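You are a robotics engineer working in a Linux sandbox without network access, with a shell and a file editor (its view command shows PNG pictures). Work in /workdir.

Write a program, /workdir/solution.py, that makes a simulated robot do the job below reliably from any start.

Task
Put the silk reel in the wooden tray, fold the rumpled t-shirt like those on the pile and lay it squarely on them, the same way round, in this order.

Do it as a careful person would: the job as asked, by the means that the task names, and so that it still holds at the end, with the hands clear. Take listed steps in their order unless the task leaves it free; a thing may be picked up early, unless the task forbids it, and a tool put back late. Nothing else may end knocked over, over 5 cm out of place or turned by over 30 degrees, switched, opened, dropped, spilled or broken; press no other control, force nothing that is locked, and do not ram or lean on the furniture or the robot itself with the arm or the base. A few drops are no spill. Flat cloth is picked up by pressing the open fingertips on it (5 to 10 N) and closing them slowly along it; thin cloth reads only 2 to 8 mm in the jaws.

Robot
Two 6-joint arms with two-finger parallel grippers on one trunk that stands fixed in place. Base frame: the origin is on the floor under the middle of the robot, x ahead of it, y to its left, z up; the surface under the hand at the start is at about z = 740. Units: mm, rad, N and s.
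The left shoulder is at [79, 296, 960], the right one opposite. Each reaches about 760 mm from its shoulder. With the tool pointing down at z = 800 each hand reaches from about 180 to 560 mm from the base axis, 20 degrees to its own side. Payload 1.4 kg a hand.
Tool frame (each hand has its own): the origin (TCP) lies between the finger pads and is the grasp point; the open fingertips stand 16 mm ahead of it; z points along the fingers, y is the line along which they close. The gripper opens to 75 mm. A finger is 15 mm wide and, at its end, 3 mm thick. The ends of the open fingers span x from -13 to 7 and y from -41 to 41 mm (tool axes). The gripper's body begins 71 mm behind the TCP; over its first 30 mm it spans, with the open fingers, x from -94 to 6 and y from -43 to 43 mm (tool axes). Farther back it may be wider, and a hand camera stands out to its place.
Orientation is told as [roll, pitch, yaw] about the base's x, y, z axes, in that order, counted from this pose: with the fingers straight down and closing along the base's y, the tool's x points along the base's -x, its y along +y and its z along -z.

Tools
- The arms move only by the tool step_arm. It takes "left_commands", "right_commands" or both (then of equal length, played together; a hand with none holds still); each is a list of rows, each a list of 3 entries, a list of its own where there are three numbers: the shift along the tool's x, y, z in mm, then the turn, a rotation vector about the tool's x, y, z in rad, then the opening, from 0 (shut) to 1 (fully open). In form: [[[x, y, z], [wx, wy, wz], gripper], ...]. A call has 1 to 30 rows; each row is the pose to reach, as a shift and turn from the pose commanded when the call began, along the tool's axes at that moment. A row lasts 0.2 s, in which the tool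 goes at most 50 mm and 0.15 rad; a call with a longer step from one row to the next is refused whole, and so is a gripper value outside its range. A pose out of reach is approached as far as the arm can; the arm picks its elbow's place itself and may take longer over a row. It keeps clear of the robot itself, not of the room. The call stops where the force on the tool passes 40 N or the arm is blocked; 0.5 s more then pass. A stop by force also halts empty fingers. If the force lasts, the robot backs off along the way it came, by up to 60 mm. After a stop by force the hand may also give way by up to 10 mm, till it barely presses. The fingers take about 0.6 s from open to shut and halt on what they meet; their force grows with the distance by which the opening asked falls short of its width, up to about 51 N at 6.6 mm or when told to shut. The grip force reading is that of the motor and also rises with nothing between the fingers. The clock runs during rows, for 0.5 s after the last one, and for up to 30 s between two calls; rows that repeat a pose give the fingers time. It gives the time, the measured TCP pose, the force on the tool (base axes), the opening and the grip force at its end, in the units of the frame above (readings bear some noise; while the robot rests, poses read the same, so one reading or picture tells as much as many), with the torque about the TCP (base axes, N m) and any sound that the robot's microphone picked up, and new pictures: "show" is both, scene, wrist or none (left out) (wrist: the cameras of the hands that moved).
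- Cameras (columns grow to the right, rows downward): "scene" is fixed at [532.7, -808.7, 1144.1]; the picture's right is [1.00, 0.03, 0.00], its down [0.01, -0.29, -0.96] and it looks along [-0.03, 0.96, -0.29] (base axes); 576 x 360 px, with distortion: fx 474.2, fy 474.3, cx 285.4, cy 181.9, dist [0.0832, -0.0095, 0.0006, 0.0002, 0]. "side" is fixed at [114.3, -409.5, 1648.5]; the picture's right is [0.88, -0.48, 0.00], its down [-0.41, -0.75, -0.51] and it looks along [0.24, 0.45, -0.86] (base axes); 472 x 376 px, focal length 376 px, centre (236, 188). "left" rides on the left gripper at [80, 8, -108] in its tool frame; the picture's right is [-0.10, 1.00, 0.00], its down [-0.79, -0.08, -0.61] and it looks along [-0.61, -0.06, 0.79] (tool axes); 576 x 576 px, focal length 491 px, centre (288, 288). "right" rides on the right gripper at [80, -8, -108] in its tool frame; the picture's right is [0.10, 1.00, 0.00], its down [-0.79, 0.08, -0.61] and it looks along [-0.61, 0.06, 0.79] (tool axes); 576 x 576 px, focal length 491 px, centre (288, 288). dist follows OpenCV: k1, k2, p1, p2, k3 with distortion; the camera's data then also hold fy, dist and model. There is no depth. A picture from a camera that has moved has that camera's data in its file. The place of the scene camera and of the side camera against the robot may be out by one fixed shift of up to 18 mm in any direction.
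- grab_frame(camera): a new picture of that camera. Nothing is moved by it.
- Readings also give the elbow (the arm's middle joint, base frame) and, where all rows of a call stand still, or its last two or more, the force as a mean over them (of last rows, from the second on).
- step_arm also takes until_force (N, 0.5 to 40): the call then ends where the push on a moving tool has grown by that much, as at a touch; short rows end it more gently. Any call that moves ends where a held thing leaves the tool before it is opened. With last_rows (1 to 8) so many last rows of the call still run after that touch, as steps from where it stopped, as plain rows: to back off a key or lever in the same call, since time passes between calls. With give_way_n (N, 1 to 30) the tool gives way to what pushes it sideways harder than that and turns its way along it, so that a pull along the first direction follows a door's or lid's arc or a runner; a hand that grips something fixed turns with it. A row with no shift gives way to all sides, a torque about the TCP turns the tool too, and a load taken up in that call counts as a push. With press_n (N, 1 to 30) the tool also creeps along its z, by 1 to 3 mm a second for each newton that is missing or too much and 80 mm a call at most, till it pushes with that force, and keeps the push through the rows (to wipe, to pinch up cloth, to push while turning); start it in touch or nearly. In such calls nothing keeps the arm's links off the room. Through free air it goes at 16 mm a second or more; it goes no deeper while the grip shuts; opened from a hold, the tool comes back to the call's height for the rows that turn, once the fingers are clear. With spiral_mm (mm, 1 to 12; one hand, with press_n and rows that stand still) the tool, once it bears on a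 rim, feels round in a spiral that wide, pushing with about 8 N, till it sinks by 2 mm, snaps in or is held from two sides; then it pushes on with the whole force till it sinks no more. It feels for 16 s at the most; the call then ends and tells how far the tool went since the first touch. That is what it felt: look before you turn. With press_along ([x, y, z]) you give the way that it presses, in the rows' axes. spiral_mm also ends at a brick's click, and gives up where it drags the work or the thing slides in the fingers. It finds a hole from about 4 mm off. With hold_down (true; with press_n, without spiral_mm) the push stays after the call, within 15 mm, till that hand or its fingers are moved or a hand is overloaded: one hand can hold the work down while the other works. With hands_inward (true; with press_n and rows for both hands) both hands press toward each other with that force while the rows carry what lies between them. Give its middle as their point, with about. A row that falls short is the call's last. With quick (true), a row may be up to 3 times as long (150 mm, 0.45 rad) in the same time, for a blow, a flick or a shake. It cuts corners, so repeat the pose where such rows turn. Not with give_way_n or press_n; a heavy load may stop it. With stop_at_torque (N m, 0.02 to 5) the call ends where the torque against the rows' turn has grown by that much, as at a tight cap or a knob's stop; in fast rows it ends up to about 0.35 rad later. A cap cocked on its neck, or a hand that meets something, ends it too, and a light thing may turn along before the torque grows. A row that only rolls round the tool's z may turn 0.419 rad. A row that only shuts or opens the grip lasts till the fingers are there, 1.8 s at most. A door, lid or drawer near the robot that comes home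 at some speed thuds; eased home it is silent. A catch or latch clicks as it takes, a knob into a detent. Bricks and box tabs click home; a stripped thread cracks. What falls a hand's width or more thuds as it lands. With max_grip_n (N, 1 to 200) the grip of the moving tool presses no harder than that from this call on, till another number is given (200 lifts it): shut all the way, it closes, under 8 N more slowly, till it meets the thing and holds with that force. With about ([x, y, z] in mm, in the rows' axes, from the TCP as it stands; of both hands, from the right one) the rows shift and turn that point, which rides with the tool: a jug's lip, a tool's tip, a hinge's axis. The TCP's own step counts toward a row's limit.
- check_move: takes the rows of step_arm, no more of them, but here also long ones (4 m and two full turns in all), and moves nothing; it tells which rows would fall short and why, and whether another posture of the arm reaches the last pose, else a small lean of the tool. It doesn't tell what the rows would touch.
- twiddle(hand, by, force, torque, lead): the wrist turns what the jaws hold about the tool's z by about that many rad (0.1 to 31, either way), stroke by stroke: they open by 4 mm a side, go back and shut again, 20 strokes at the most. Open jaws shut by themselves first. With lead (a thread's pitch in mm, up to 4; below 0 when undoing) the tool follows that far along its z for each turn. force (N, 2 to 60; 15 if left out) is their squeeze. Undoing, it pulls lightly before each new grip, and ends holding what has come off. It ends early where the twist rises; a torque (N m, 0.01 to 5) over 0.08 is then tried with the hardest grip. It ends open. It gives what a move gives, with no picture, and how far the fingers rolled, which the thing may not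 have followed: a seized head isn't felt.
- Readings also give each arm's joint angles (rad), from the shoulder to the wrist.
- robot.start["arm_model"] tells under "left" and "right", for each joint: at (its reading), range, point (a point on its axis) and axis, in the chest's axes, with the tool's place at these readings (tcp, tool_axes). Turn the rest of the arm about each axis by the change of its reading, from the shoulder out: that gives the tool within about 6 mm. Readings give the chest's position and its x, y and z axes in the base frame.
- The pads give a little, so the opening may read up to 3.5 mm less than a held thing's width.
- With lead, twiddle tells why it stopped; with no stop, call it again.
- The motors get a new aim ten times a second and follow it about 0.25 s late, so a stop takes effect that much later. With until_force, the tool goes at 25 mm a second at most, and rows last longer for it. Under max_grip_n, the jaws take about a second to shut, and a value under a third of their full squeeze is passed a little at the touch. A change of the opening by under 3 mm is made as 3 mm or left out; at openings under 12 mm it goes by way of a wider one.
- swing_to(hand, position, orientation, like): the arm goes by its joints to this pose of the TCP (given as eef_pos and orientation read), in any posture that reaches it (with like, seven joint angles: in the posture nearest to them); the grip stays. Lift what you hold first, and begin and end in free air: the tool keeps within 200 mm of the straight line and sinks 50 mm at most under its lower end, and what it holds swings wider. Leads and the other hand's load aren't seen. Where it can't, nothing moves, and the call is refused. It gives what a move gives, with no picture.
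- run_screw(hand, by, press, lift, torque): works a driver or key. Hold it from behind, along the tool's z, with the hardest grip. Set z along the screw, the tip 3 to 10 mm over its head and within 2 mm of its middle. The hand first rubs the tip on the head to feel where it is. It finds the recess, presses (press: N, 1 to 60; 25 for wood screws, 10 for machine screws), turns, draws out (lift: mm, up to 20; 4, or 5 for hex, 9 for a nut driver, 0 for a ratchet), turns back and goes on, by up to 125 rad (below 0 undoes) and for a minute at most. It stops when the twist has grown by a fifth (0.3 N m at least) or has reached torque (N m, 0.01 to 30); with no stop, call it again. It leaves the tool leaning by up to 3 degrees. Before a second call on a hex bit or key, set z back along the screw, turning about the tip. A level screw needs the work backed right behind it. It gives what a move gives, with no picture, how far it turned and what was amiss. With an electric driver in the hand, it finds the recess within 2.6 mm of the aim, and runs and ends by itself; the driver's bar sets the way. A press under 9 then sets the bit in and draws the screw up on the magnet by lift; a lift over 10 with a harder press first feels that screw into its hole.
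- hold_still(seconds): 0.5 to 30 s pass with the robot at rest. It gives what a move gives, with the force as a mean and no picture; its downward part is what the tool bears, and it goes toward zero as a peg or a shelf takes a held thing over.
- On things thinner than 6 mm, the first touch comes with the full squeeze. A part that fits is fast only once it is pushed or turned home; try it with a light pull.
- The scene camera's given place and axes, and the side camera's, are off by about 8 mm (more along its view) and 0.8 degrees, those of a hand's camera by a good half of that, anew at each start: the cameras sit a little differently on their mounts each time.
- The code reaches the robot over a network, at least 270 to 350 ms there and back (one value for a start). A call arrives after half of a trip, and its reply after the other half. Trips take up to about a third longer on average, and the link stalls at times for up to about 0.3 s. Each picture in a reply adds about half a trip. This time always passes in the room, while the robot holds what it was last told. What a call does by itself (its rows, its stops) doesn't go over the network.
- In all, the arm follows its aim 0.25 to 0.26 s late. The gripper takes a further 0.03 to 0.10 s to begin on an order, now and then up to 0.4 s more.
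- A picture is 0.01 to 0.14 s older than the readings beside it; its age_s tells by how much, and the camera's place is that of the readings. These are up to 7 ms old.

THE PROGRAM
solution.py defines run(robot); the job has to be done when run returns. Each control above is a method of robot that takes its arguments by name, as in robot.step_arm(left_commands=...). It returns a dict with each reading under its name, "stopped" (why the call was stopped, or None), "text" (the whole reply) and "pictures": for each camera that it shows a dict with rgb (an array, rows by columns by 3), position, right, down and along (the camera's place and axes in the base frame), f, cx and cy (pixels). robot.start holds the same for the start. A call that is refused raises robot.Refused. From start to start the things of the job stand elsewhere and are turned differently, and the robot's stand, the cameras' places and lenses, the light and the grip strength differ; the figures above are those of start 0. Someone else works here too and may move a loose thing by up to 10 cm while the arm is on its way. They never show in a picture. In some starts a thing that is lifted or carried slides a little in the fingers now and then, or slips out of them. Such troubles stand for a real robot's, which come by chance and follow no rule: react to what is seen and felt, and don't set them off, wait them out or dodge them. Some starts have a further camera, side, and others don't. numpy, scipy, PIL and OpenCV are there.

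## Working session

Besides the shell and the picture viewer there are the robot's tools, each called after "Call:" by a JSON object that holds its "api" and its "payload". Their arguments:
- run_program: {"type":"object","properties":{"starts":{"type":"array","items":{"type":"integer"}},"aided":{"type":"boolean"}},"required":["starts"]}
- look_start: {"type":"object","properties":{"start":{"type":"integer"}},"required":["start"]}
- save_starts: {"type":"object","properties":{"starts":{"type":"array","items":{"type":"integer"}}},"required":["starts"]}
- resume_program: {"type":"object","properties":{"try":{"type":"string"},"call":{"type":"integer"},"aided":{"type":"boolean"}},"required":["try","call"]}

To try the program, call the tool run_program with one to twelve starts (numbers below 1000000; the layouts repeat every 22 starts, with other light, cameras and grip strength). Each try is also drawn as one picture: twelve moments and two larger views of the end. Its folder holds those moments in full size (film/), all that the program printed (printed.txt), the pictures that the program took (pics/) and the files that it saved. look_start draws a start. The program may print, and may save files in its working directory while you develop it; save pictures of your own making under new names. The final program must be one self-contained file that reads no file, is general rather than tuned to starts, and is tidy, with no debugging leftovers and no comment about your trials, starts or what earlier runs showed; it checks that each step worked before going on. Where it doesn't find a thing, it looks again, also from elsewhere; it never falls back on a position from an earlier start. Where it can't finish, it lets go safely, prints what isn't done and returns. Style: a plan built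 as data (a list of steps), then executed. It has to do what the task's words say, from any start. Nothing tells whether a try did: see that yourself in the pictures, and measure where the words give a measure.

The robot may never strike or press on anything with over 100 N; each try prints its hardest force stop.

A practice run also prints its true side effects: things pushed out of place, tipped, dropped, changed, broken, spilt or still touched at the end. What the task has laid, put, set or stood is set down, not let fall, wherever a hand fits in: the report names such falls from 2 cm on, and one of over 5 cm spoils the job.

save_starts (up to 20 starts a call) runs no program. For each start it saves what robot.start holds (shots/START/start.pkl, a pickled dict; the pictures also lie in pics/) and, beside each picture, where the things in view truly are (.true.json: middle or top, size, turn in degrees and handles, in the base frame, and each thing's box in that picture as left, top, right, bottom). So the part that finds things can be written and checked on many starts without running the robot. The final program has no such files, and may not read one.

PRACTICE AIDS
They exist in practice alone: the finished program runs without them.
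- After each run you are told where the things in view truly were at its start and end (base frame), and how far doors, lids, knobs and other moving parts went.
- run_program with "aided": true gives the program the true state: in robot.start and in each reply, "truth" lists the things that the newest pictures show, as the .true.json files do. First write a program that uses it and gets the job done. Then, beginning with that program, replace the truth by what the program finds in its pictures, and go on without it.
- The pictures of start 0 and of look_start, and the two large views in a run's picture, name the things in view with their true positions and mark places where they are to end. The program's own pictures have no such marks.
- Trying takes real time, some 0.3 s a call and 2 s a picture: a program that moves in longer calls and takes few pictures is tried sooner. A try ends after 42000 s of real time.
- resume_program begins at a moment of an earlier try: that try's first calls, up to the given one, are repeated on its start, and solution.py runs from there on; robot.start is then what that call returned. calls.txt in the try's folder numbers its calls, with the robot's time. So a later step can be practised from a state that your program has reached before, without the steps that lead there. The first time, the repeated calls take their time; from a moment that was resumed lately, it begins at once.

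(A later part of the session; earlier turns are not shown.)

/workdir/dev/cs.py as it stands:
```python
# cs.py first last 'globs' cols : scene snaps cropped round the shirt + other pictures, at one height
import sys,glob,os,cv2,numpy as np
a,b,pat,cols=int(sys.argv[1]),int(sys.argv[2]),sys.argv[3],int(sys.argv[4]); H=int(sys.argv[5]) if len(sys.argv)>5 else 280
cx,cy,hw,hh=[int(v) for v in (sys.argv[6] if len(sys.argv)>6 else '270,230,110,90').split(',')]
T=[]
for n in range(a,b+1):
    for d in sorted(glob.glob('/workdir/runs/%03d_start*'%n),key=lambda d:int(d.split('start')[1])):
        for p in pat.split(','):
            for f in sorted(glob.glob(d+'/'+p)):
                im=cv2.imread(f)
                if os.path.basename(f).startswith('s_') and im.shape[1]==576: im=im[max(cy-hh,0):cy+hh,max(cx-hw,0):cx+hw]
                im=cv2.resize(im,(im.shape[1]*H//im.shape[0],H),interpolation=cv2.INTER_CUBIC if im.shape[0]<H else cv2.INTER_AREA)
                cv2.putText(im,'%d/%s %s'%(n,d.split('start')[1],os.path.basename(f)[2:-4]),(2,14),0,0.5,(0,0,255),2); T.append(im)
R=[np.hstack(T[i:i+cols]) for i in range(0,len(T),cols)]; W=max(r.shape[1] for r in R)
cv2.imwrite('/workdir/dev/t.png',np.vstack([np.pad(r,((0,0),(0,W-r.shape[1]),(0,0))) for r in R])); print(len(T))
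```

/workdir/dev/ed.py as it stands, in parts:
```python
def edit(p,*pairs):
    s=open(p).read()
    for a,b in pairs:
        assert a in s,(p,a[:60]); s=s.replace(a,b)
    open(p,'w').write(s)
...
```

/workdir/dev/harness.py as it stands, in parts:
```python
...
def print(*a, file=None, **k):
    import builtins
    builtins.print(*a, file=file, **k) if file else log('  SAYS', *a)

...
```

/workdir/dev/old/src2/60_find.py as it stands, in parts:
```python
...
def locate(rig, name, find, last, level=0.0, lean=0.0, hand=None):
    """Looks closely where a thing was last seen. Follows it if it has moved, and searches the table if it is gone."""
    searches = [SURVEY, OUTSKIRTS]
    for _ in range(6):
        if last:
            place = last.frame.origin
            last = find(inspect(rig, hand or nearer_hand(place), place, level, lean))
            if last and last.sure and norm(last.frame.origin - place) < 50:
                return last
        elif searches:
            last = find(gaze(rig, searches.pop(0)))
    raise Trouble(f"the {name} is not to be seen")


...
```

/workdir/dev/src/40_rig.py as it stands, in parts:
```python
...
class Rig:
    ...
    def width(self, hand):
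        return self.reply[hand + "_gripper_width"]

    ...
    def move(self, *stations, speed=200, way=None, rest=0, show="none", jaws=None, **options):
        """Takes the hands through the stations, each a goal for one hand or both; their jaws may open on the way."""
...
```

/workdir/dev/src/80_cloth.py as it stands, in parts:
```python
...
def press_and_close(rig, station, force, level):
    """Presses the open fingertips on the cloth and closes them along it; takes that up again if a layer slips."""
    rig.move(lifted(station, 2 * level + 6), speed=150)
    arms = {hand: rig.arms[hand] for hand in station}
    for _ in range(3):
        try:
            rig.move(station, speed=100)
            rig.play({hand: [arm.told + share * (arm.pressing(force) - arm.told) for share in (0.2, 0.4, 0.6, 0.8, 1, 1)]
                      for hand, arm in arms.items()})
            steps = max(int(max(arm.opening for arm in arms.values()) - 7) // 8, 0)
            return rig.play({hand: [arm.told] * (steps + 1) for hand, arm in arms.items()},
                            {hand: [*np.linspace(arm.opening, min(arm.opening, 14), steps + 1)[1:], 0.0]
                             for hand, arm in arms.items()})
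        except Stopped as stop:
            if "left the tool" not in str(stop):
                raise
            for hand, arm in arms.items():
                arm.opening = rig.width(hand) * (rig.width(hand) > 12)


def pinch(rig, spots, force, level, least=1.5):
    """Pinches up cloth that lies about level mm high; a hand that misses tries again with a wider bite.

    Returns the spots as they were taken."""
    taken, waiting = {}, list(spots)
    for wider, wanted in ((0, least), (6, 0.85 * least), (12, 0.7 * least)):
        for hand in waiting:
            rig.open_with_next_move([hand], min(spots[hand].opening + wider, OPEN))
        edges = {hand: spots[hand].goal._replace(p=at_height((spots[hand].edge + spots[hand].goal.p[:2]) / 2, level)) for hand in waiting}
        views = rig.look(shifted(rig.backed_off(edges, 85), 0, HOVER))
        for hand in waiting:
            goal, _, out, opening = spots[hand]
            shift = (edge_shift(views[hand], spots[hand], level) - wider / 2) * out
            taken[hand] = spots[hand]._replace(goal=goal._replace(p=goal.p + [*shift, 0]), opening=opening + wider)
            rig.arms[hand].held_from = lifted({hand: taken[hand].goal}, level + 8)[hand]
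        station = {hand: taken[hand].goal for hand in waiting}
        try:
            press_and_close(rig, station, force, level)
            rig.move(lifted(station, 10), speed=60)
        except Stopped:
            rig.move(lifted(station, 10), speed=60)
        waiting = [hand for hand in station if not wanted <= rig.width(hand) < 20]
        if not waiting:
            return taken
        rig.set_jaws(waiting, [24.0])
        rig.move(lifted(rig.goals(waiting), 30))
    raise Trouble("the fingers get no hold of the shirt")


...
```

```bash
cd /workdir/dev; cat harness.py x1.py build.sh; cat queue.txt; cat un.py; cat cf.py
```

```text
# ---- development harness
import os, re, time, pickle, sys, json, traceback
np.set_printoptions(precision=1, suppress=True, linewidth=200)
RUN = os.path.basename(os.getcwd())
_m = re.search(r'start(\d+)', RUN)
START = int(_m.group(1)) if _m else 0
_log = open('log.txt', 'a')
TAP = None
def log(*a):
    print(*a, file=_log, flush=True)
def short(x): return str(np.round(x).astype(int).tolist()).replace(' ', '')
class Tap:
    def __init__(s, robot):
        global TAP; TAP = s
        s.r = robot; s.start = robot.start; s.Refused = robot.Refused; s.n = 0; s.truth = robot.start.get('truth'); s.f = open('rec.pkl', 'wb')
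        s.keep('start', {}, robot.start)
    def keep(s, name, k, r):
        c = dict(r); c.pop('text', None)
        c['pictures'] = {n: {**p, 'rgb': cv2.imencode('.png', p['rgb'], [cv2.IMWRITE_PNG_COMPRESSION, 1])[1]} for n, p in (r.get('pictures') or {}).items()}
        pickle.dump((name, k, c), s.f); s.f.flush()
    def __getattr__(s, name):
        def call(**k):
            t = time.time(); r = getattr(s.r, name)(**k); s.n += 1
            s.keep(name, k, r)
            if name == 'check_move':
                if 'every row' not in r['text']: log(s.n, 'CHECK', r['text'][:200])
                return r
            if r.get('truth'): s.truth = r['truth']
            extra = {a: b for a, b in r.items() if not a.startswith(('left_', 'right_', 'chest', 'taken')) and 'allow a turn' not in a and a not in ('t', 'text', 'truth', 'pictures', 'stopped', 'arm_model', 'stops so far')}
            log('#' * (not (r.get('stopped') or extra)) + str(s.n), name, 'real %.0f' % (time.time() - t), 't', r.get('t'), 'w', r.get('left_gripper_width'), r.get('right_gripper_width'), r.get('stopped') or '', extra or '')
            return r
        return call
    def thing(s, name):
        return [t for t in s.truth or [] if t['name'].startswith(name) and 'centre' in t]
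    def snap(s, label, cams=('scene',)):
        for c in cams:
            if c not in s.start['pictures']: c = 'scene'
            cv2.imwrite('s_%03d_%s.jpg' % (s.n, label), s.grab_frame(camera=c)['pictures'][c]['rgb'][..., ::-1])
def upright(views, F, a0, a1, u0, u1, h, k=1.0):
    A_, U = np.meshgrid(np.arange(a1, a0, -1 / k), np.arange(u1, u0, -1 / k), indexing='ij'); P = at_height(F.placed(np.dstack([A_, U])), h)
    acc, W = 0, 1e-20
    for v in views:
        px = v.project(P).astype('f4'); d = np.linalg.norm(P - v.camera.p, axis=2)
        w = cv2.remap(cv2.distanceTransform(v.clear(), cv2.DIST_L2, 3).clip(0, 25) / 25, px, None, 1) * ((v.camera.p[2] - P[..., 2]) / d) ** 8 * (300 / d) ** 2
        w = w ** 4; acc = acc + cv2.remap(v.rgb, px, None, 1) * w[..., None]; W = W + w
    return np.ascontiguousarray((acc / W[..., None]).astype('u1')[..., ::-1])
def truth_in(F):
    T = TAP.thing('rumpled')
    return '' if not T else 'sides %s top %d TRUE %s' % (short(np.linalg.norm(np.array(T[0]['corners'])[:, :2] - np.roll(T[0]['corners'], 1, 0)[:, :2], axis=1)), T[0]['top_z'] - 740, short(F.of(T[0]['own_corners'] + [T[0]['neck']])))
def wrapped(name, after=None, before=None):
    f = globals()[name]
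    def g(*a, **k):
        if before: before(*a, **k)
        r = f(*a, **k)
        if after: after(r, *a, **k)
        return r
    g.__name__ = name; globals()[name] = g
LAST = {}
_TM = TableMap.__init__
def _tm(s, views, h=2.0): LAST['views'] = list(views); _TM(s, views, h)
TableMap.__init__ = _tm
STAGE = ['']
def _seen(r, job, frame, targets, level=0):
    size = (-260, 260, -280, 150) if level < 6 else (-260, 260, -140, 140) if level < 10 else (-160, 160, -140, 140)
    if level == 3: size = (-260, 260, -280, 280)
    cv2.imwrite('o_%03d_%s.jpg' % (TAP.n, {3: 's', 4: 'a', 8: 'b', 14: 'c'}.get(level, 'x')), upright(LAST['views'], frame, *size, level + 4))
    L = frame.of(job.shirt); lo, hi = L[:, 0].min(), L[:, 0].max()
    log('  seen', len(LAST['views']), 'area %.0f a %.0f..%.0f' % (area(job.shirt) / 1000, lo, hi), *[short(span_at(L, a)) for a in np.linspace(lo + 25, hi - 50, 4)], truth_in(frame))
wrapped('see_shirt', _seen)
def _edge(r, view, s, level):
    LAST.setdefault('edges', []).append('%s%+.0f' % (view.arm.hand[0], r))
def _edge0(view, s, level):
    im = view.rgb[..., ::-1].copy()
    for side in (-1, 1): cv2.drawMarker(im, tuple(int(v) for v in view.project(at_height(s.goal.p[:2] + side * view.arm.opening / 2 * direction(s.goal.yaw + np.pi / 2), level))), (255, 0, 0), 0, 8, 1)
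    cv2.imwrite('p_%03d_%s%s.jpg' % (TAP.n, STAGE[0], view.arm.hand[0]), im[:288, 144:432])
wrapped('edge_shift', _edge, _edge0)
def where(rig, hands=HANDS):
    return ' '.join('%s off%s ang%s w%.1f' % (h[0], short(rig.pose(h).p + rig.pose(h).R @ rig.arms[h].goal.point - rig.arms[h].goal.p), short(np.degrees([*angles_of(rig.pose(h).R), np.arcsin(rig.pose(h).R[2, 1])])), rig.width(h)) for h in sorted(hands))
wrapped('press_and_close', lambda r, rig, station, *a, **k: log('  pinch', *LAST.pop('edges', []), where(rig, station)))
SNAPS = set()
def _hold(rig, hands=HANDS, *a):
    log('  hold', where(rig, hands))
    if STAGE[0] in SNAPS: TAP.snap(STAGE[0] + 'hold')
wrapped('check_hold', None, _hold)
def _go(rig, *a, **k):
    if STAGE[0] in 'A': log('  down', where(rig))
wrapped('let_go', None, _go)
wrapped('place_for_strip', lambda r, job: log('  place %.0f' % np.degrees(r[0].angle), short(r[0].origin), 'hem to %.0f' % r[0].of(r[1])[0]))
wrapped('locate', lambda r, rig, name, *a, **k: log('  ', name, short(r.frame.origin), '%.0f' % np.degrees(wrap(r.frame.angle)), 'lying' * r.lying, 'true', *[short(t['centre']) for t in TAP.thing({'silk reel': 'silk', 'tray': 'wooden', 'pile': 'folded'}[name])[:1]]))
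wrapped('best_hold', lambda r, rig, hand, reel, target: log('  carry', hand, 'to', short(target), short(np.degrees(r))))
wrapped('fit_strip', lambda r, job, *a: log('  fit %.0f' % np.degrees(r[0].angle - job.strip.angle), short(job.strip.of(r[0].origin)), 'miss %.1f' % r[1]))
_smooth = smooth_path
def smooth_path(arms, knots, margin=0.0):
    q = _smooth(arms, knots, margin); d = np.abs(np.diff(np.concatenate([[[arms[h].q for h in HANDS]], q]), axis=0))
    if d.max() > 0.9: log('   JUMP %.2f' % d.max(), [int(i) for i in np.unravel_index(d.argmax(), d.shape)], len(q))
    return q
def pack(x): return ('F', x.origin, x.angle) if isinstance(x, Frame) else ('S', pack(x.frame), x.sure, x.lying) if isinstance(x, Sight) else ('M', vars(x)) if isinstance(x, TableMap) else x
def unpack(x):
    if not isinstance(x, tuple): return x
    if x[0] == 'M': m = TableMap.__new__(TableMap); vars(m).update(x[1]); return m
    return Frame(*x[1:]) if x[0] == 'F' else Sight(unpack(x[1]), *x[2:])
def keep(job, label):
    pickle.dump(({h: (a.errors, a.clear) for h, a in job.rig.arms.items()}, {k: pack(v) for k, v in vars(job).items() if k not in ('rig', 'views')}), open('state_%s.pkl' % label, 'wb')); log('#STATE', label, TAP.n)
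    pickle.dump({h: (a.errors, a.clear) for h, a in job.rig.arms.items()}, open('cal.pkl', 'wb'))
def restore(job, src, label):
    arms, state = pickle.load(open('/workdir/runs/%s/state_%s.pkl' % (src, label), 'rb'))
    for h, a in job.rig.arms.items(): a.errors, a.clear = arms[h]
    vars(job).update({k: unpack(v) for k, v in state.items()}); job.rig.restart()
    old = job.others; sh, re_ = job.shirt, job.reel
    if old is None: job.shirt, job.reel = job.first_outline, Sight(Frame(job.first_reel, 0), True)
    job.matches = 99; knows_the_table(job); job.shirt, job.reel = sh, re_
    if old is not None: job.others = old
    if job.landing is None and job.strip: job.landing = job.strip.at(-10, 0)
def final_look(job):
    F = job.pile.frame; views = inspect(job.rig, 'right', F.at(10, 0), 70)
    views.append(job.rig.look(alone('right', watching('right', F.origin, 60, 0, Look(210, 0.25, 0.6, 0.48))))['right'])
    im = upright(views[:2], F, -160, 160, -140, 140, 70)
    cv2.polylines(im, [np.int32([140, 160] - FOLDED[:, ::-1])], True, (255, 0, 0), 1)
    cv2.imwrite('o_999_end.jpg', im); cv2.imwrite('w_999_end.jpg', views[2].rgb[..., ::-1]); TAP.snap('end')
    P = TAP.thing('folded'); T = TAP.thing('rumpled')
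    if P and T:
        G = Frame(json.load(open('/workdir/dev/layouts.json'))[str(START % 22)]['folded']['centre'], 0)
        log('  end', truth_in(G), 'box', short(G.of(T[0]['corners'])), 'pile', short(G.of(P[0]['centre'])))
wrapped('overhang', lambda r, job: log('  overhang', short(r)))
wrapped('knows_the_table', lambda r, job: log('  matches', job.matches, 'room', *['%.0f' % a.side_room for a in job.rig.arms.values()], r))
def print(*a, file=None, **k):
    import builtins
    builtins.print(*a, file=file, **k) if file else log('  SAYS', *a)

CLOSE = set()
_play = Rig.play
def _play2(rig, commands, openings=None, **k):
    closing = openings and any(w[-1] == 0 for w in openings.values()) and STAGE[0] in CLOSE
    def shot(tag):
        for h in commands: cv2.imwrite('q_%03d_%s%s%s.jpg' % (TAP.n, STAGE[0], h[0], tag), TAP.grab_frame(camera=h)['pictures'][h]['rgb'][80:320, 168:408, ::-1])
    if closing: shot('0')
    _play(rig, commands, openings, **k)
    if closing: shot('1')
Rig.play = _play2
LETTERS = 'SRABCDE'
def steps(job, letters, seen=None):
    for k in letters:
        STAGE[0] = k; step = PLAN[LETTERS.index(k)]; step = step._replace(**{f: globals()[getattr(step, f).__name__] for f in ('ready', 'deed', 'done') if getattr(step, f)})
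        log(k, 't', job.rig.reply['t']); ok = carry_out(job, step._replace(tries=min(step.tries, TRIES)), step.ready if seen == 'resumed' else seen); seen = step.done
        if k == 'R' and ok and 'A' in letters: STAGE[0] = 'A'; lies_face_up(job); seen = lies_face_up
        if k == 'D' and 'E' in letters: exam('D')
        if k == 'E': exam('E'); TAP.snap('end')
        if not ok: log('  FAILED'); TAP.snap('fail'); return
        keep(job, k)
TRIES = 9
def hanging(job, views, aside):
    for v in views: cv2.imwrite('h_%03d_%s.jpg' % (TAP.n, v.arm.hand[0]), v.rgb[..., ::-1])
    log('  hanging', TAP.n, 'aside %.0f' % aside, where(job.rig), truth_in(job.hem))
def side_look(job, F, tag='v'):
    v = job.rig.look(alone('left', watching('left', F.at(25, 0), 20, wrap(F.angle + np.pi / 2 - azimuth('left', F.origin)), Look(45, 0.85, 0.85, 0.45))))['left']
    im = v.rgb[..., ::-1].copy()
    for a in range(-60, 121, 20):
        for h in (0, 20, 40, 60): cv2.circle(im, tuple(int(x) for x in v.project(at_height(F.at(a, 0), h))), 1 + (a == 0), (255, 0, 0), -1)
    cv2.imwrite('v_%03d_%s.jpg' % (TAP.n, tag), im[60:330])
    log('  side', truth_in(F), 'neck z', *[t['neck'][2] - 740 for t in TAP.thing('rumpled') if len(t['neck']) > 2])
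def released(job, F):
    job.fold = F; keep(job, 'F')
def run(robot):
    try:
        job = Job(Tap(robot)); seen = None
        if robot.start['t'] > 1:
            lines = open('/workdir/dev/queue.txt').read().strip().split('\n'); open('/workdir/dev/queue.txt', 'w').write('\n'.join(lines[1:] + lines[:1]) + '\n')
            src, label, letters, code = (lines[0] + ' ').split(' ', 3); log(src, label, code); restore(job, src, label); seen = 'resumed'
        else: letters, code = PLANS.get(START, PLANS[None]); log(code)
        globals()['JOB'] = job; exec(code, globals()); steps(job, letters.strip('-'), seen)
    except Exception: log(traceback.format_exc()[-600:])
_drift = drift
def drift(view, hem, side):
    r = _drift(view, hem, side); log('  drift', r); return r
_spread = spread
def spread(rig, hands, left):
    log('  spread', hands, where(rig)); _spread(rig, hands, left)
FILM = []
def shot(label):
    P = np.array(json.load(open('/workdir/dev/layouts.json'))[str(START % 22)]['folded']['centre'][:2] + [782])
    p = TAP.grab_frame(camera='scene')['pictures']['scene']; d = P + [55, 0, 25] - p['position']
    u, v = (int(c + p['f'] * (d @ p[k]) / (d @ p['along'])) for c, k in ((p['cx'], 'right'), (p['cy'], 'down'))); k = int(85 * p['f'] / (d @ p['along']))
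    im = cv2.resize(np.pad(p['rgb'][..., ::-1], ((200, 200), (200, 200), (0, 0)))[v + 200 - k:v + 200 + k, u + 200 - k:u + 200 + k], (300, 300), interpolation=cv2.INTER_CUBIC)
    cv2.putText(im, label, (3, 14), 0, .5, (0, 0, 255), 1); T = TAP.thing('rumpled')[0]
    FILM.append(im)
    log('  film', label, 'neck', short(T['neck'] - P), 'fold', short(np.sort(np.array(T['corners'])[:, 0])[:2] - P[0]), where(JOB.rig))
    cv2.imwrite('f_side.jpg', np.hstack(FILM))
def nudge(da=0, du=0, dh=0, tilt=None, hands=HANDS, **k):
    rig, F = JOB.rig, JOB.pile.frame
    rig.move({h: g._replace(p=g.p + [*(da * F.along + SIDE[h] * du * F.across), dh], slack=CARRY, yaw=wrap(F.angle) + FOLD_TURN, tilt=0.3 if tilt is None else tilt[HANDS.index(h)]) for h, g in rig.goals(hands).items()}, **{'speed': 40, **k})
def release(back=0, tilt=None):
    JOB.rig.set_jaws(HANDS, [18.0]); shot('loose'); nudge(-back / 2, 15, speed=25, jaws=34.0, tilt=tilt); shot('half'); nudge(-back / 2, 15, speed=25, jaws=50.0, tilt=tilt); shot('spread'); let_go(JOB.rig, 50.0); exam('D')
def print_at(views, F):
    out = []
    for v in views:
        r, g, b = cv2.split(cv2.GaussianBlur(v.rgb, (0, 0), 1.0).astype(np.float32) + 4)
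        m = (np.log(r / g) > np.maximum(0.4, 0.34 + 0.75 * np.log(g / b))) & v.colours.cloth & (v.clear() > 0)
        P = F.of(v.to_plane(np.argwhere(m)[:, ::-1], PILE_HEIGHT + 18)); P = P[(abs(P) < 110).all(axis=1)]
        out.append(short(P.mean(axis=0)) + '%d' % len(P) if len(P) else '-')
    return out
def exam(tag):
    F = JOB.pile.frame; views = inspect(JOB.rig, 'right', F.at(0, 0), 60); im = upright(views, F, -140, 140, -130, 130, 58)
    cv2.polylines(im, [np.int32([130, 140] - FOLDED[:, ::-1])], True, (255, 0, 0), 1)
    cv2.imwrite('e_%03d_%s.jpg' % (TAP.n, tag), im); G = Frame(json.load(open('/workdir/dev/layouts.json'))[str(START % 22)]['folded']['centre'], 0)
    for T in TAP.thing('rumpled'): log('  exam', tag, 'top', T['top_z'] - 782, 'z', T['centre'][2] - 782, 'box', short(G.of(T['corners'])), 'neck', short(G.of(T['neck'])), 'own', short(G.of(T['own_corners'])), 'pile', *[short(G.of(t['centre'])) for t in TAP.thing('folded')[:1]], 'print', *print_at(views, F))
PLANS = {None: ("SRABCDE", "")}
#!/bin/bash
# usage: build.sh [experiment files...]; without any, the final program
cd /workdir/dev
if [ $# -eq 0 ]; then cat src/*.py > ../solution.py; else cat src/*.py harness.py "$@" > ../solution.py; fi
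python3 -c "import ast;ast.parse(open('/workdir/solution.py').read())"
097_start239 D - nudge(-3, 0, 25); nudge(15, 0, 0); shot("over"); nudge(-22, 0, -33); shot("down"); release()
097_start239 D - nudge(-3, 0, 25); nudge(15, 0, 0); shot("over"); nudge(-10, 0, -27); shot("down"); release(back=24)
# offline views of unaided tries
from rec import *
import json,re
ST=pickle.load(open('/workdir/shots/0/start.pkl','rb'))
class Shots:
    def __init__(s,d):
        f=Fake();f.start=ST;s.rig=Rig(f);s.d=d;s.mount={v.arm.hand:v.mount for v in s.rig.views()}
        s.ids=sorted(int(os.path.basename(p)[:3]) for p in glob.glob(d+'/pics/*_left.png'))
        if os.path.exists(d+'/cal.pkl'):
            for h,(e,c) in pickle.load(open(d+'/cal.pkl','rb')).items(): s.rig.arms[h].errors,s.rig.arms[h].clear=e,c
        else:
            calibrate(s.rig.arms,s.views(s.ids[:9]));pickle.dump({h:(a.errors,a.clear) for h,a in s.rig.arms.items()},open(d+'/cal.pkl','wb'))
    def reading(s,i,h):
        p={k:np.array(v) for k,v in json.load(open('%s/pics/%03d_%s.json'%(s.d,i,h))).items()}
        R=Rotation.from_matrix(np.column_stack([p['right'],p['down'],p['along']])@s.mount[h].R.T).as_matrix();return p,Pose(p['position']-R@s.mount[h].p,R)
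    def views(s,ids,hands=HANDS):
        V=[]
        for i in ids:
            for h in hands:
                p,r=s.reading(i,h);p['rgb']=cv2.imread('%s/pics/%03d_%s.png'%(s.d,i,h))[...,::-1].copy();V.append(View(s.rig.arms[h],p,r,s.reading(i,OTHER[h])[1]))
        return V
def upright(views, F, a0, a1, u0, u1, h, k=1.0):
    A_, U = np.meshgrid(np.arange(a1, a0, -1 / k), np.arange(u1, u0, -1 / k), indexing='ij'); P = at_height(F.placed(np.dstack([A_, U])), h)
    acc, W = 0, 1e-20
    for v in views:
        px = v.project(P).astype('f4'); d = np.linalg.norm(P - v.camera.p, axis=2)
        w = cv2.remap(cv2.distanceTransform(v.clear(), cv2.DIST_L2, 3).clip(0, 25) / 25, px, None, 1) * ((v.camera.p[2] - P[..., 2]) / d) ** 8 * (300 / d) ** 2
        w = w ** 4; acc = acc + cv2.remap(v.rgb, px, None, 1) * w[..., None]; W = W + w
    return np.ascontiguousarray((acc / W[..., None]).astype('u1')[..., ::-1])
def stages(S):
    Z={i:[S.reading(i,h)[1].p for h in HANDS] for i in S.ids}
    low=[i for i in S.ids[9:] if max(Z[i][0][2],Z[i][1][2])<865]
    parked=lambda i:norm(Z[i][0]-viewpoint('left',*PARKING).p)<40
    after=[i for i in S.ids if i>low[0] and parked(i)]
    p0=after[0];dp=[i for i in low if i>p0][0]
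    return dict(low=low,c=[i for i in S.ids if max(j for j in low if j<p0)<i<p0],pile=[i for i in after if i<dp][-2:],pinch=dp,d=[i for i in after if i>dp][:2],e=[i for i in after if i>dp][:4][-2:])
if __name__=='__main__':
    C,E=[],[];LAY=json.load(open('layouts.json'))
    for d in sorted(glob.glob('/workdir/runs/%03d_start*'%int(sys.argv[1])),key=lambda d:int(d.split('start')[1])):
        n=int(d.split('start')[1]);S=Shots(d)
        try: st=stages(S)
        except IndexError: print(n,'incomplete');continue
        pile=find_pile(S.views(st['pile'],['right'])).frame
        V=S.views(st['c']);o=outlines(solid(TableMap(V,14).cloth&(clearance(painted(pile.placed(FOLDED)))>22),4),15000)[0]
        r=[S.reading(st['pinch'],h)[1].p for h in HANDS];F=Frame(o.mean(0),heading(r[0]-r[1])-np.pi/2)
        C.append(upright(V,F,-150,150,-130,130,18));V=S.views(st['e'],['right']);im=upright(V,pile,-150,150,-130,130,62)
        cv2.polylines(im,[np.int32([130,150]-FOLDED[:,::-1])],True,(255,0,0),1);E.append(im)
        P=pile.of(outlines(solid(TableMap(V,62).cloth,4),15000)[0]);print(n,n%22,'extent',P.min(0).round(),P.max(0).round(),st if len(sys.argv)>2 else '')
        for im in (C[-1],E[-1]): cv2.putText(im,str(n),(2,14),0,.5,(0,0,255),2)
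    for T,f in ((C,'t.png'),(E,'u.png')): T+=[0*T[0]]*(-len(T)%6);cv2.imwrite(f,np.vstack([np.hstack(T[i:i+6]) for i in range(0,len(T),6)]))
from rec import *
import re
def unp(x): return Frame(*x[1:]) if isinstance(x,tuple) and x[0]=='F' else x
rows=[]
for d in sorted(sum([glob.glob('/workdir/runs/%03d_start*'%int(a)) for a in sys.argv[1:]],[])):
    run=os.path.basename(d);rp=Replay(run);L=open(d+'/log.txt').read().split('\n')
    cB,cC=[[int(l.split()[2]) for l in L if l.startswith('#STATE '+k)][0] for k in 'BC']
    st={k:unp(v) for k,v in pickle.load(open(d+'/state_B.pkl','rb'))[1].items()};hem=st['hem'];land=hem.of(st['landing'])[0]
    tr=lambda i:[t for t in rp.R[i][2].get('truth') or [] if t['name'].startswith('rumpled') and 'corners' in t][0]
    J=[j for j in range(cB,cC) if rp.R[j][2].get('left_gripper_width',99)<15 and rp.R[j][2]['right_gripper_width']<15]
    rp.views([J[0]]);A={h:rp.rig.pose(h) for h in HANDS};rp.views([J[-1]]);B={h:rp.rig.pose(h) for h in HANDS};w=[rp.rig.width(h) for h in HANDS]
    M=np.array([[*hem.along,0],[*hem.across,0],[0,0,1]]);n0=hem.of(tr(cB)['neck']);P=hem.of(st['shirt']);nk=span_at(P,0,1)[1]
    t=tr(cC);s=''
    for h in HANDS:
        v=M@B[h].R@A[h].R.T@M[0];s+=' %s pin %3.0f,%4.0f yaw %4.0f up %3.0f z %2.0f'%(h[0],hem.of(A[h].p)[0]-nk,hem.of(A[h].p)[1],np.degrees(heading(v)),np.degrees(np.arcsin(v[2])),B[h].p[2]-740)
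    rows.append((t['neck'][2]+t['top_z'],'%s/%s ang %4.0f'%(run[:3],run[-3:],np.degrees(hem.angle))+s+' gap %3.0f>%3.0f w %.1f %.1f | neck a %3.0f z %2.0f top %2.0f'%(norm(A['left'].p-A['right'].p),norm(B['left'].p-B['right'].p),*w,hem.of(t['neck'])[0]-n0[0]+nk-np.mean([hem.of(B[h].p)[0] for h in HANDS]),t['neck'][2]-740,t['top_z']-740)))
for r in sorted(rows): print(r[1])
```

```bash
cd /workdir/dev; sed -n 115,185p ../runs/106_start1009/calls.txt | cut -c1-170; cat ed.py; cat src/12_paths.py
```

```text
115 220.6 s step_arm
116 221.8 s check_move
117 224.8 s step_arm
118 226.1 s check_move
119 229.9 s step_arm
120 230.8 s check_move
121 232.3 s step_arm
122 232.8 s check_move
123 234.1 s step_arm
124 236.2 s step_arm
125 248.2 s step_arm
126 248.6 s check_move
127 250.6 s step_arm
128 251.2 s check_move
129 255.2 s step_arm
130 255.8 s check_move
131 259.3 s step_arm
132 260.2 s check_move
133 264.8 s step_arm
134 266.9 s step_arm
135 267.6 s check_move
136 269.8 s step_arm
137 270.6 s check_move
138 274.1 s step_arm
139 274.9 s check_move
140 277.1 s step_arm
141 278.1 s check_move
142 282.2 s step_arm
143 283.0 s check_move
144 285.3 s step_arm
145 286.2 s check_move
146 290.0 s step_arm
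147 290.8 s check_move
148 292.3 s step_arm
149 292.7 s check_move
150 294.1 s step_arm
151 296.2 s step_arm
152 305.1 s step_arm
153 306.7 s swing_to
154 308.3 s swing_to
155 308.8 s check_move
156 310.3 s step_arm
157 312.4 s step_arm
158 314.5 s step_arm
159 315.6 s swing_to
160 316.7 s swing_to
161 317.2 s check_move
162 319.7 s step_arm
163 320.9 s swing_to
164 322.0 s swing_to
165 322.4 s check_move
166 323.9 s step_arm
167 324.7 s check_move
168 328.0 s step_arm
169 328.8 s check_move
170 333.1 s step_arm
171 333.6 s check_move
172 337.1 s step_arm
173 339.7 s step_arm
174 340.2 s check_move
175 342.7 s step_arm
176 343.9 s step_arm
177 344.5 s check_move
178 346.4 s step_arm
179 347.1 s check_move
180 350.5 s step_arm
181 351.3 s check_move
182 353.6 s step_arm
183 354.4 s check_move
184 357.4 s step_arm
185 358.3 s check_move
def edit(p,*pairs):
    s=open(p).read()
    for a,b in pairs:
        assert a in s,(p,a[:60]); s=s.replace(a,b)
    open(p,'w').write(s)
def between(p,a,b,new):
    s=open(p).read(); i=s.index(a); j=s.index(b,i) if b else len(s); open(p,'w').write(s[:i]+new+s[j:])

# ---------------------------------------------------------------- planning the way of both arms
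# A goal is a place for the fingertips with a wished yaw and tilt, and both fingertips level (no roll).
# Its slack tells how much each may be missed: mm across, mm in height, and rad of yaw, tilt and roll.
# With a point (in tool axes, from the fingertips), the place is meant for that point.

Goal = namedtuple("Goal", "p yaw tilt slack point", defaults=(np.zeros(3),))
ROAM, LOOK = (60, 12, 2.0, 1.5, 2.0), (8, 8, 0.08, 0.05, 0.2)
CARRY, LEVEL = (0.7, 0.7, 0.5, 0.6, 1.0), (0.5, 0.5, 0.2, 0.3, 0.01)
KNOT_SPACING, JOINT_STEP, WRIST_TURN = 35.0, 0.3, 1.85
PLATFORM = (np.array([0.0, 0.0, 845.5]), np.array([165.0, 900.0, 26.5]))      # under the shoulders: middle, half sizes
SIDE_ROOM = 490.0          # an arm swings out no farther than this, unless the table was seen to go on

# An arm as balls (link, x, y, z, radius): the fingers, the hand with its camera, the wrist, the forearm and the upper arm.
BALLS = np.array([(5, -36, 0, -146, 24), (5, -39, 42, -91, 14), (5, -39, -42, -91, 14), (5, 41, 48, -98, 20),
                  (5, 41, -48, -98, 20), (5, 0, 0, -51, 32), (5, 0, 0, 0, 34), (5, -64, 0, -53, 10),
                  (5, -122, 0, -44, 18), (4, 55, 0, 0, 38), (4, 106, 0, 0, 42), (3, 0, 0, 0, 44)]
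                 + [(2, x, 0, 60, 36) for x in (200, 155, 110, 65, 20)]
                 + [(1, 0, 0, z, 45) for z in (50, 105, 160, 215)] + [(2, 0, 0, 0, 56)], float)
RADII = BALLS[:, 4]
HAND_PART, LOWER_PART, UPPER_PART = slice(0, 10), slice(0, 13), slice(17, 21)


def ball_centres(hand, q):
    _, origins, frames = forward(hand, q)
    return np.stack([origins[int(ball[0])] + frames[int(ball[0])] @ ball[1:4] for ball in BALLS], axis=-2)


def ball_gaps(a, b, radii_a, radii_b):
    """For each ball of a, the gap to the nearest ball of b."""
    squares = (a * a).sum(axis=-1)[..., None] + (b * b).sum(axis=-1)[..., None, :] - 2 * a @ b.swapaxes(-1, -2)
    return (np.sqrt(np.maximum(squares, 1e-6)) - radii_b).min(axis=-1) - radii_a


def box_gaps(points, middle, half):
    """How far points lie outside a box; inside it is negative."""
    beyond = abs(points - middle) - half
    return np.linalg.norm(np.maximum(beyond, 0), axis=-1) + np.minimum(beyond.max(axis=-1), 0)


def crowding(room, wanted, scale):
    return (np.maximum(wanted - room, 0) / scale) ** 2


def shortcomings(arms, q, goals, margin):
    """How badly the joint angles (..., knot, hand, joint) miss the goals or crowd joint ends and obstacles."""
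    terms, centres = [], []
    for index, hand in enumerate(HANDS):
        own, goal = q[..., index, :], goals[hand]
        tip = arms[hand].true_pose(own)
        terms += [(tip.p + (tip.R @ goal.point[..., None])[..., 0] - goal.p) / goal.slack[:, [0, 0, 1]],
                  (wrap(heading(tip.R[..., 1]) - np.pi / 2 - goal.yaw) / goal.slack[:, 2])[..., None],
                  (tip.R[..., 2] - attitude(goal.yaw, goal.tilt)[..., 2]) / goal.slack[:, 3:4],
                  tip.R[..., 2, 1:2] / goal.slack[:, 4:],
                  crowding(np.minimum(own - JOINT_LOW, JOINT_HIGH - own), 0.14 + margin / 300, 0.035),
                  crowding(own[..., 2:3], 0.9, 0.4)]
        centres.append(ball_centres(hand, own))
        near, radii = centres[-1][..., HAND_PART, :], RADII[HAND_PART]
        to_platform = box_gaps(centres[-1][..., LOWER_PART, :], *PLATFORM) - RADII[LOWER_PART]
        to_pile = box_gaps(near, *arms[hand].pile)
        to_arm = ball_gaps(near, centres[-1][..., UPPER_PART, :], radii, RADII[UPPER_PART])
        to_shoulder = np.minimum(*(np.linalg.norm(np.maximum(near - shoulder(side), [-np.inf, -np.inf, 0]), axis=-1)
                                   for side in HANDS))
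        terms += [crowding(gap, wanted + margin, scale) for gap, wanted, scale in
                  ((to_platform, 24, 7), (to_shoulder - radii, 92, 7), (to_arm, 30, 10),
                   ((near[..., 2] - radii)[..., 1:] - TABLE_Z, 40, 10), ((to_pile - radii)[..., 1:], 22, 6))]
        terms.append(crowding(arms[hand].side_room - SIDE[hand] * centres[-1][..., 1] - RADII, 0, 4))
    apart = 40 + margin + 0.4 * np.maximum(*(goals[hand].slack[:, :1] for hand in HANDS))
    return np.concatenate(terms + [crowding(ball_gaps(*centres, RADII, RADII), apart, 10)], axis=-1)


def within_turn(hand, goal):
    """The goal with no more of its yaw than the wrist can give."""
    outward = azimuth(hand, goal.p)
    return goal._replace(yaw=np.clip(goal.yaw, outward - WRIST_TURN, outward + WRIST_TURN))


def knots_through(arms, stations, way):
    """Goals at short steps from where the hands are through the stations; a hand left out stays."""
    last = {hand: arms[hand].goal for hand in HANDS}
    knots = {hand: [] for hand in HANDS}
    for station in stations:
        ends = {hand: within_turn(hand, station.get(hand, last[hand])) for hand in HANDS}
        count = max(int(norm(ends[hand].p - last[hand].p) / KNOT_SPACING + abs(ends[hand].yaw - last[hand].yaw) / 0.4)
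                    for hand in HANDS) + 1
        for hand in HANDS:
            a, b = last[hand], ends[hand]
            for s in np.arange(1, count + 1) / count:
                slack = way if way and s < 1 and hand in station else b.slack
                p, yaw, tilt, point = (u + (v - u) * s for u, v in zip((*a[:3], a.point), (*b[:3], b.point)))
                knots[hand].append(Goal(p, yaw, tilt, slack, point))
        last = ends
    return knots


def first_guess(hand, goal):
    """Joint angles for a goal, with the fingers swung outward as far as reach demands."""
    outward = azimuth(hand, goal.p)
    for swing in np.arange(0, 1.6, 0.1):
        R = turned(2, outward) @ turned(1, -swing) @ turned(2, -outward) @ attitude(goal.yaw, goal.tilt)
        q = inverse(hand, Pose(goal.p, R))
        if q[2] > 0.7 and q[3] < 1.45:
            break
    return np.clip(q, JOINT_LOW + 0.2, JOINT_HIGH - 0.1)


def smooth_path(arms, knots, margin=0.0):
    """The joint angles (knot, hand, joint) that best meet the knots on a smooth way from the present ones."""
    goals = {hand: Goal(*map(np.array, zip(*knots[hand]))) for hand in HANDS}
    q = np.array([[first_guess(hand, goal) for goal in knots[hand]] for hand in HANDS]).swapaxes(0, 1)
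    start, count = np.array([[arms[hand].q for hand in HANDS]]), len(q)
    steps = np.kron(np.eye(count) - np.eye(count, k=-1), np.eye(12)) / JOINT_STEP
    stiffness, nudges = steps.T @ steps, 1e-5 * np.eye(13, 12, k=-1).reshape(13, 1, 2, 6)

    def cost(path):
        return np.sum(shortcomings(arms, path, goals, margin) ** 2) + np.sum((steps @ (path - start).ravel()) ** 2)

    best, damping = cost(q), 30.0
    for _ in range(60):
        misses = shortcomings(arms, q + nudges, goals, margin)
        slopes = (misses[1:] - misses[0]).swapaxes(0, 1) / 1e-5
        curvature = block_diag(*(slopes @ slopes.swapaxes(1, 2))) + stiffness
        gradient = (slopes @ misses[0][..., None]).ravel() + stiffness @ (q - start).ravel()
        while damping < 1e8:
            trial = q - np.linalg.solve(curvature + damping * np.eye(q.size), gradient).reshape(q.shape)
            if cost(trial) < best:
                break
            damping *= 4
        else:
            break
        gain, q, damping = best - cost(trial), trial, damping / 3
        best -= gain
        if gain < 0.002 * count and damping < 100:
            break
    return q


def postures(arms, stations):
    """For each of many stations, the best joint angles of both arms and how badly they meet it."""
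    goals = {hand: Goal(*map(np.array, zip(*(station[hand] for station in stations)))) for hand in HANDS}
    q = np.array([[first_guess(hand, station[hand]) for hand in HANDS] for station in stations])
    nudges, damping = 1e-5 * np.eye(13, 12, k=-1).reshape(13, 1, 2, 6), np.full(len(q), 30.0)
    best = np.sum(shortcomings(arms, q, goals, 0) ** 2, axis=1)
    for _ in range(14):
        misses = shortcomings(arms, q + nudges, goals, 0)
        slopes = (misses[1:] - misses[0]).swapaxes(0, 1) / 1e-5
        curvature = slopes @ slopes.swapaxes(1, 2) + damping[:, None, None] * np.eye(12)
        trial = q - np.linalg.solve(curvature, slopes @ misses[0][..., None]).reshape(q.shape)
        cost = np.sum(shortcomings(arms, trial, goals, 0) ** 2, axis=1)
        better = cost < best
        q[better], best[better] = trial[better], cost[better]
        damping *= np.where(better, 0.4, 8)
    return q, best


def facing(hand, place, closing):
    """The yaw nearest to the arm's own heading at which the jaws close along a heading."""
    outward = azimuth(hand, place)
    return outward + wrap(2 * (closing - np.pi / 2 - outward)) / 2


def shifted(station, shift, slack=None):
    return {hand: goal._replace(p=goal.p + shift, slack=slack or goal.slack) for hand, goal in station.items()}


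def lifted(station, h, slack=None):
    return shifted(station, [0, 0, h], slack)
```

```bash
cd /workdir/dev; python3 cf.py 103 104 105 2>&1 | tail -40
```

```text
numpy/_core/fromnumeric.py:3860: RuntimeWarning: Mean of empty slice.
  return _methods._mean(a, axis=axis, dtype=dtype,
numpy/_core/_methods.py:144: RuntimeWarning: invalid value encountered in scalar divide
  ret = ret.dtype.type(ret / rcount)
Traceback (most recent call last):
  File "/workdir/dev/cf.py", line 6, in <module>
    run=os.path.basename(d);rp=Replay(run);L=open(d+'/log.txt').read().split('\n')
                               ~~~~~~^^^^^
  File "/workdir/dev/rec.py", line 18, in __init__
    else: calibrate(s.rig.arms,s.views(range(n)))
          ~~~~~~~~~^^^^^^^^^^^^^^^^^^^^^^^^^^^^^^
  File "<string>", line 513, in calibrate
  File "<string>", line 437, in find_fingers
IndexError: list index out of range
```

```bash
cd /workdir/dev; cp -r src old/src10; python3 - <<'E'
from ed import *
edit('src/80_cloth.py',
("    for _ in range(3):\n        try:\n            rig.move(station, speed=100)","    for _ in range(6):\n        try:\n            rig.move(station, speed=100)"),
("waiting = [hand for hand in station if not wanted <= rig.width(hand) < 20]","waiting = [hand for hand in station if rig.arms[hand].opening > 0 or not wanted <= rig.width(hand) < 20]"))
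E
python3 cf.py 104 105 2>&1 | tail -40; grep -v '^#' ../runs/105_start264/log.txt | cut -c1-220 | sed -n '/^C t/,$p'
```

```text
104/253 ang -124 l pin -16, -72 yaw   99 up  12 z 28 r pin -15,  71 yaw  -89 up   9 z 25 gap 144>121 w 3.0 2.7 | neck a -70 z  2 top 35
104/259 ang -125 l pin -19, -65 yaw  105 up   9 z 26 r pin -13,  69 yaw  -84 up   9 z 29 gap 134>124 w 4.0 4.3 | neck a -62 z  2 top 35
104/255 ang -134 l pin -22, -80 yaw   98 up  20 z 29 r pin -13,  72 yaw  -83 up  15 z 28 gap 152>129 w 3.1 2.9 | neck a -57 z  2 top 36
105/261 ang -123 l pin -24, -77 yaw  106 up  18 z 28 r pin -13,  66 yaw  -91 up   7 z 25 gap 144>114 w 2.9 3.2 | neck a -68 z  5 top 33
104/242 ang -124 l pin -18, -77 yaw  100 up  -0 z 26 r pin -13,  71 yaw  -92 up  12 z 28 gap 148>123 w 3.1 4.3 | neck a -77 z  2 top 37
105/257 ang -124 l pin -22, -74 yaw  102 up   9 z 28 r pin -20,  64 yaw  -95 up   7 z 23 gap 138>119 w 3.0 3.0 | neck a -93 z  2 top 38
105/273 ang -125 l pin -26, -82 yaw   97 up   1 z 26 r pin -17,  70 yaw  -88 up  11 z 23 gap 153>129 w 3.6 3.0 | neck a -60 z  4 top 36
105/284 ang -136 l pin -17, -73 yaw  100 up   5 z 28 r pin -15,  72 yaw  -81 up  22 z 31 gap 145>131 w 4.2 2.9 | neck a -45 z  2 top 38
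104/262 ang -137 l pin -21, -74 yaw   99 up  12 z 25 r pin -17,  74 yaw  -85 up  18 z 29 gap 148>131 w 4.2 4.0 | neck a -76 z  2 top 39
104/263 ang -137 l pin -18, -70 yaw  102 up  19 z 25 r pin -19,  70 yaw  -86 up  15 z 29 gap 140>131 w 2.9 4.3 | neck a -50 z  2 top 39
105/282 ang -124 l pin -22, -70 yaw  103 up  15 z 29 r pin -15,  63 yaw  -84 up   0 z 26 gap 134>115 w 4.5 3.4 | neck a -88 z  2 top 39
104/252 ang -135 l pin -14, -67 yaw   96 up   7 z 26 r pin -12,  65 yaw  -83 up  20 z 30 gap 133>111 w 2.6 3.8 | neck a -74 z  2 top 40
104/261 ang -124 l pin -16, -73 yaw  100 up   8 z 28 r pin -13,  68 yaw  -92 up   9 z 24 gap 141>123 w 2.5 3.6 | neck a -88 z  2 top 40
105/265 ang -134 l pin -22, -77 yaw   98 up  24 z 28 r pin -21,  62 yaw  -84 up  18 z 27 gap 139>117 w 3.3 3.0 | neck a -67 z  6 top 36
104/251 ang -136 l pin -17, -82 yaw   97 up   4 z 27 r pin -16,  71 yaw  -88 up  19 z 30 gap 153>135 w 3.1 3.1 | neck a -62 z  2 top 42
105/277 ang -134 l pin -23, -71 yaw   75 up  19 z 26 r pin -18,  65 yaw  -87 up  23 z 27 gap 137>117 w 2.9 3.0 | neck a -67 z  3 top 41
105/266 ang -124 l pin -19, -67 yaw   96 up  -3 z 26 r pin -18,  76 yaw  -94 up  10 z 25 gap 143>131 w 3.3 4.0 | neck a -43 z 10 top 37
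105/281 ang -125 l pin -15, -75 yaw  106 up  12 z 28 r pin -17,  63 yaw  -90 up   4 z 26 gap 137>119 w 3.2 3.8 | neck a -64 z  2 top 45
104/247 ang -137 l pin -15, -75 yaw  102 up  11 z 28 r pin   9,  69 yaw  -86 up  14 z 27 gap 146>126 w 3.6 4.4 | neck a -94 z  5 top 44
105/285 ang -139 l pin -18, -68 yaw  104 up  22 z 25 r pin -18,  64 yaw  -90 up  18 z 25 gap 132>120 w 3.8 4.3 | neck a -71 z 14 top 45
104/257 ang -122 l pin -33, -81 yaw   82 up  32 z 30 r pin -18,  72 yaw  -95 up   9 z 27 gap 153>133 w 3.0 4.4 | neck a -32 z 33 top 46
105/249 ang -123 l pin -25, -72 yaw   96 up  -4 z 25 r pin -19,  72 yaw  -91 up  15 z 28 gap 144>125 w 3.5 4.6 | neck a -44 z 25 top 60
104/249 ang -124 l pin -25, -79 yaw   99 up  -1 z 26 r pin -14,  67 yaw  -88 up  13 z 26 gap 147>130 w 3.5 4.0 | neck a -26 z 34 top 57
105/264 ang -123 l pin -24, -79 yaw  103 up  17 z 27 r pin -15,  76 yaw  -89 up  12 z 26 gap 155>131 w 4.0 3.6 | neck a -10 z 34 top 59
C t 232.4
  pinch l-2 r-2 l off[6,-5,0] ang[-120,1,2] w4.3 r off[-7,2,-2] ang[62,5,2] w4.0
  hold l off[4,-1,-2] ang[-119,4,14] w4.0 r off[-4,1,-2] ang[57,7,3] w4.0
  drift 7.0
  hold l off[10,-3,3] ang[-24,19,-22] w4.0 r off[-7,5,2] ang[-34,-7,35] w3.6
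  seen 4 area 36 a -134..99 [17,88] [-88,106] [-78,115] [-71,124] sides [169,175,189,203] top 59 TRUE [[-79,-16],[-84,43],[-39,-40],[-72,22],[-58,38]]
  fit 9 [89,32] miss 3.2
D t 281.2
   pile [337,-267] 1  true [338,-267,771]
  pinch l-2 r+2 l off[17,-4,4] ang[74,-16,-4] w8.3 r off[-7,6,3] ang[65,43,2] w8.6
  hold l off[-1,0,-5] ang[67,22,-22] w7.9 r off[-4,2,-5] ang[69,54,14] w8.3
  spread ('left', 'right') l off[-2,-2,4] ang[-3,27,-20] w7.6 r off[-2,2,-3] ang[-8,21,9] w7.6
  overhang [9,11]
  exam D top 44.0 z 15.0 box [[88,83],[-100,96],[-114,-99],[106,-68]] neck [78,-9] own [[63,17],[29,-36],[20,41],[46,-15]] pile [0,0] print [-11,-16]321 [-17,-9]284
E t 342.3
  overhang [11,9]
  exam E top 41.0 z 11.0 box [[97,85],[-104,95],[-119,-100],[112,-74]] neck [84,-9] own [[64,17],[37,-39],[21,43],[48,-14]] pile [0,0] print - [-45,27]5
```

```bash
cd /workdir/dev; python3 cs.py 105 105 'o_*_c.jpg' 6 300; cp t.png t1.png; python3 un.py 106 >/dev/null; python3 -c "
import cv2,numpy as np
a=cv2.imread('t1.png');b=cv2.imread('t.png');print(a.shape,b.shape)
w=max(a.shape[1],b.shape[1]);f=lambda x:np.pad(x,((0,0),(0,w-x.shape[1]),(0,0)))
cv2.imwrite('t2.png',np.vstack([f(a),f(b)]))"
```

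```text
12
(600, 1572, 3) (600, 1560, 3)
```

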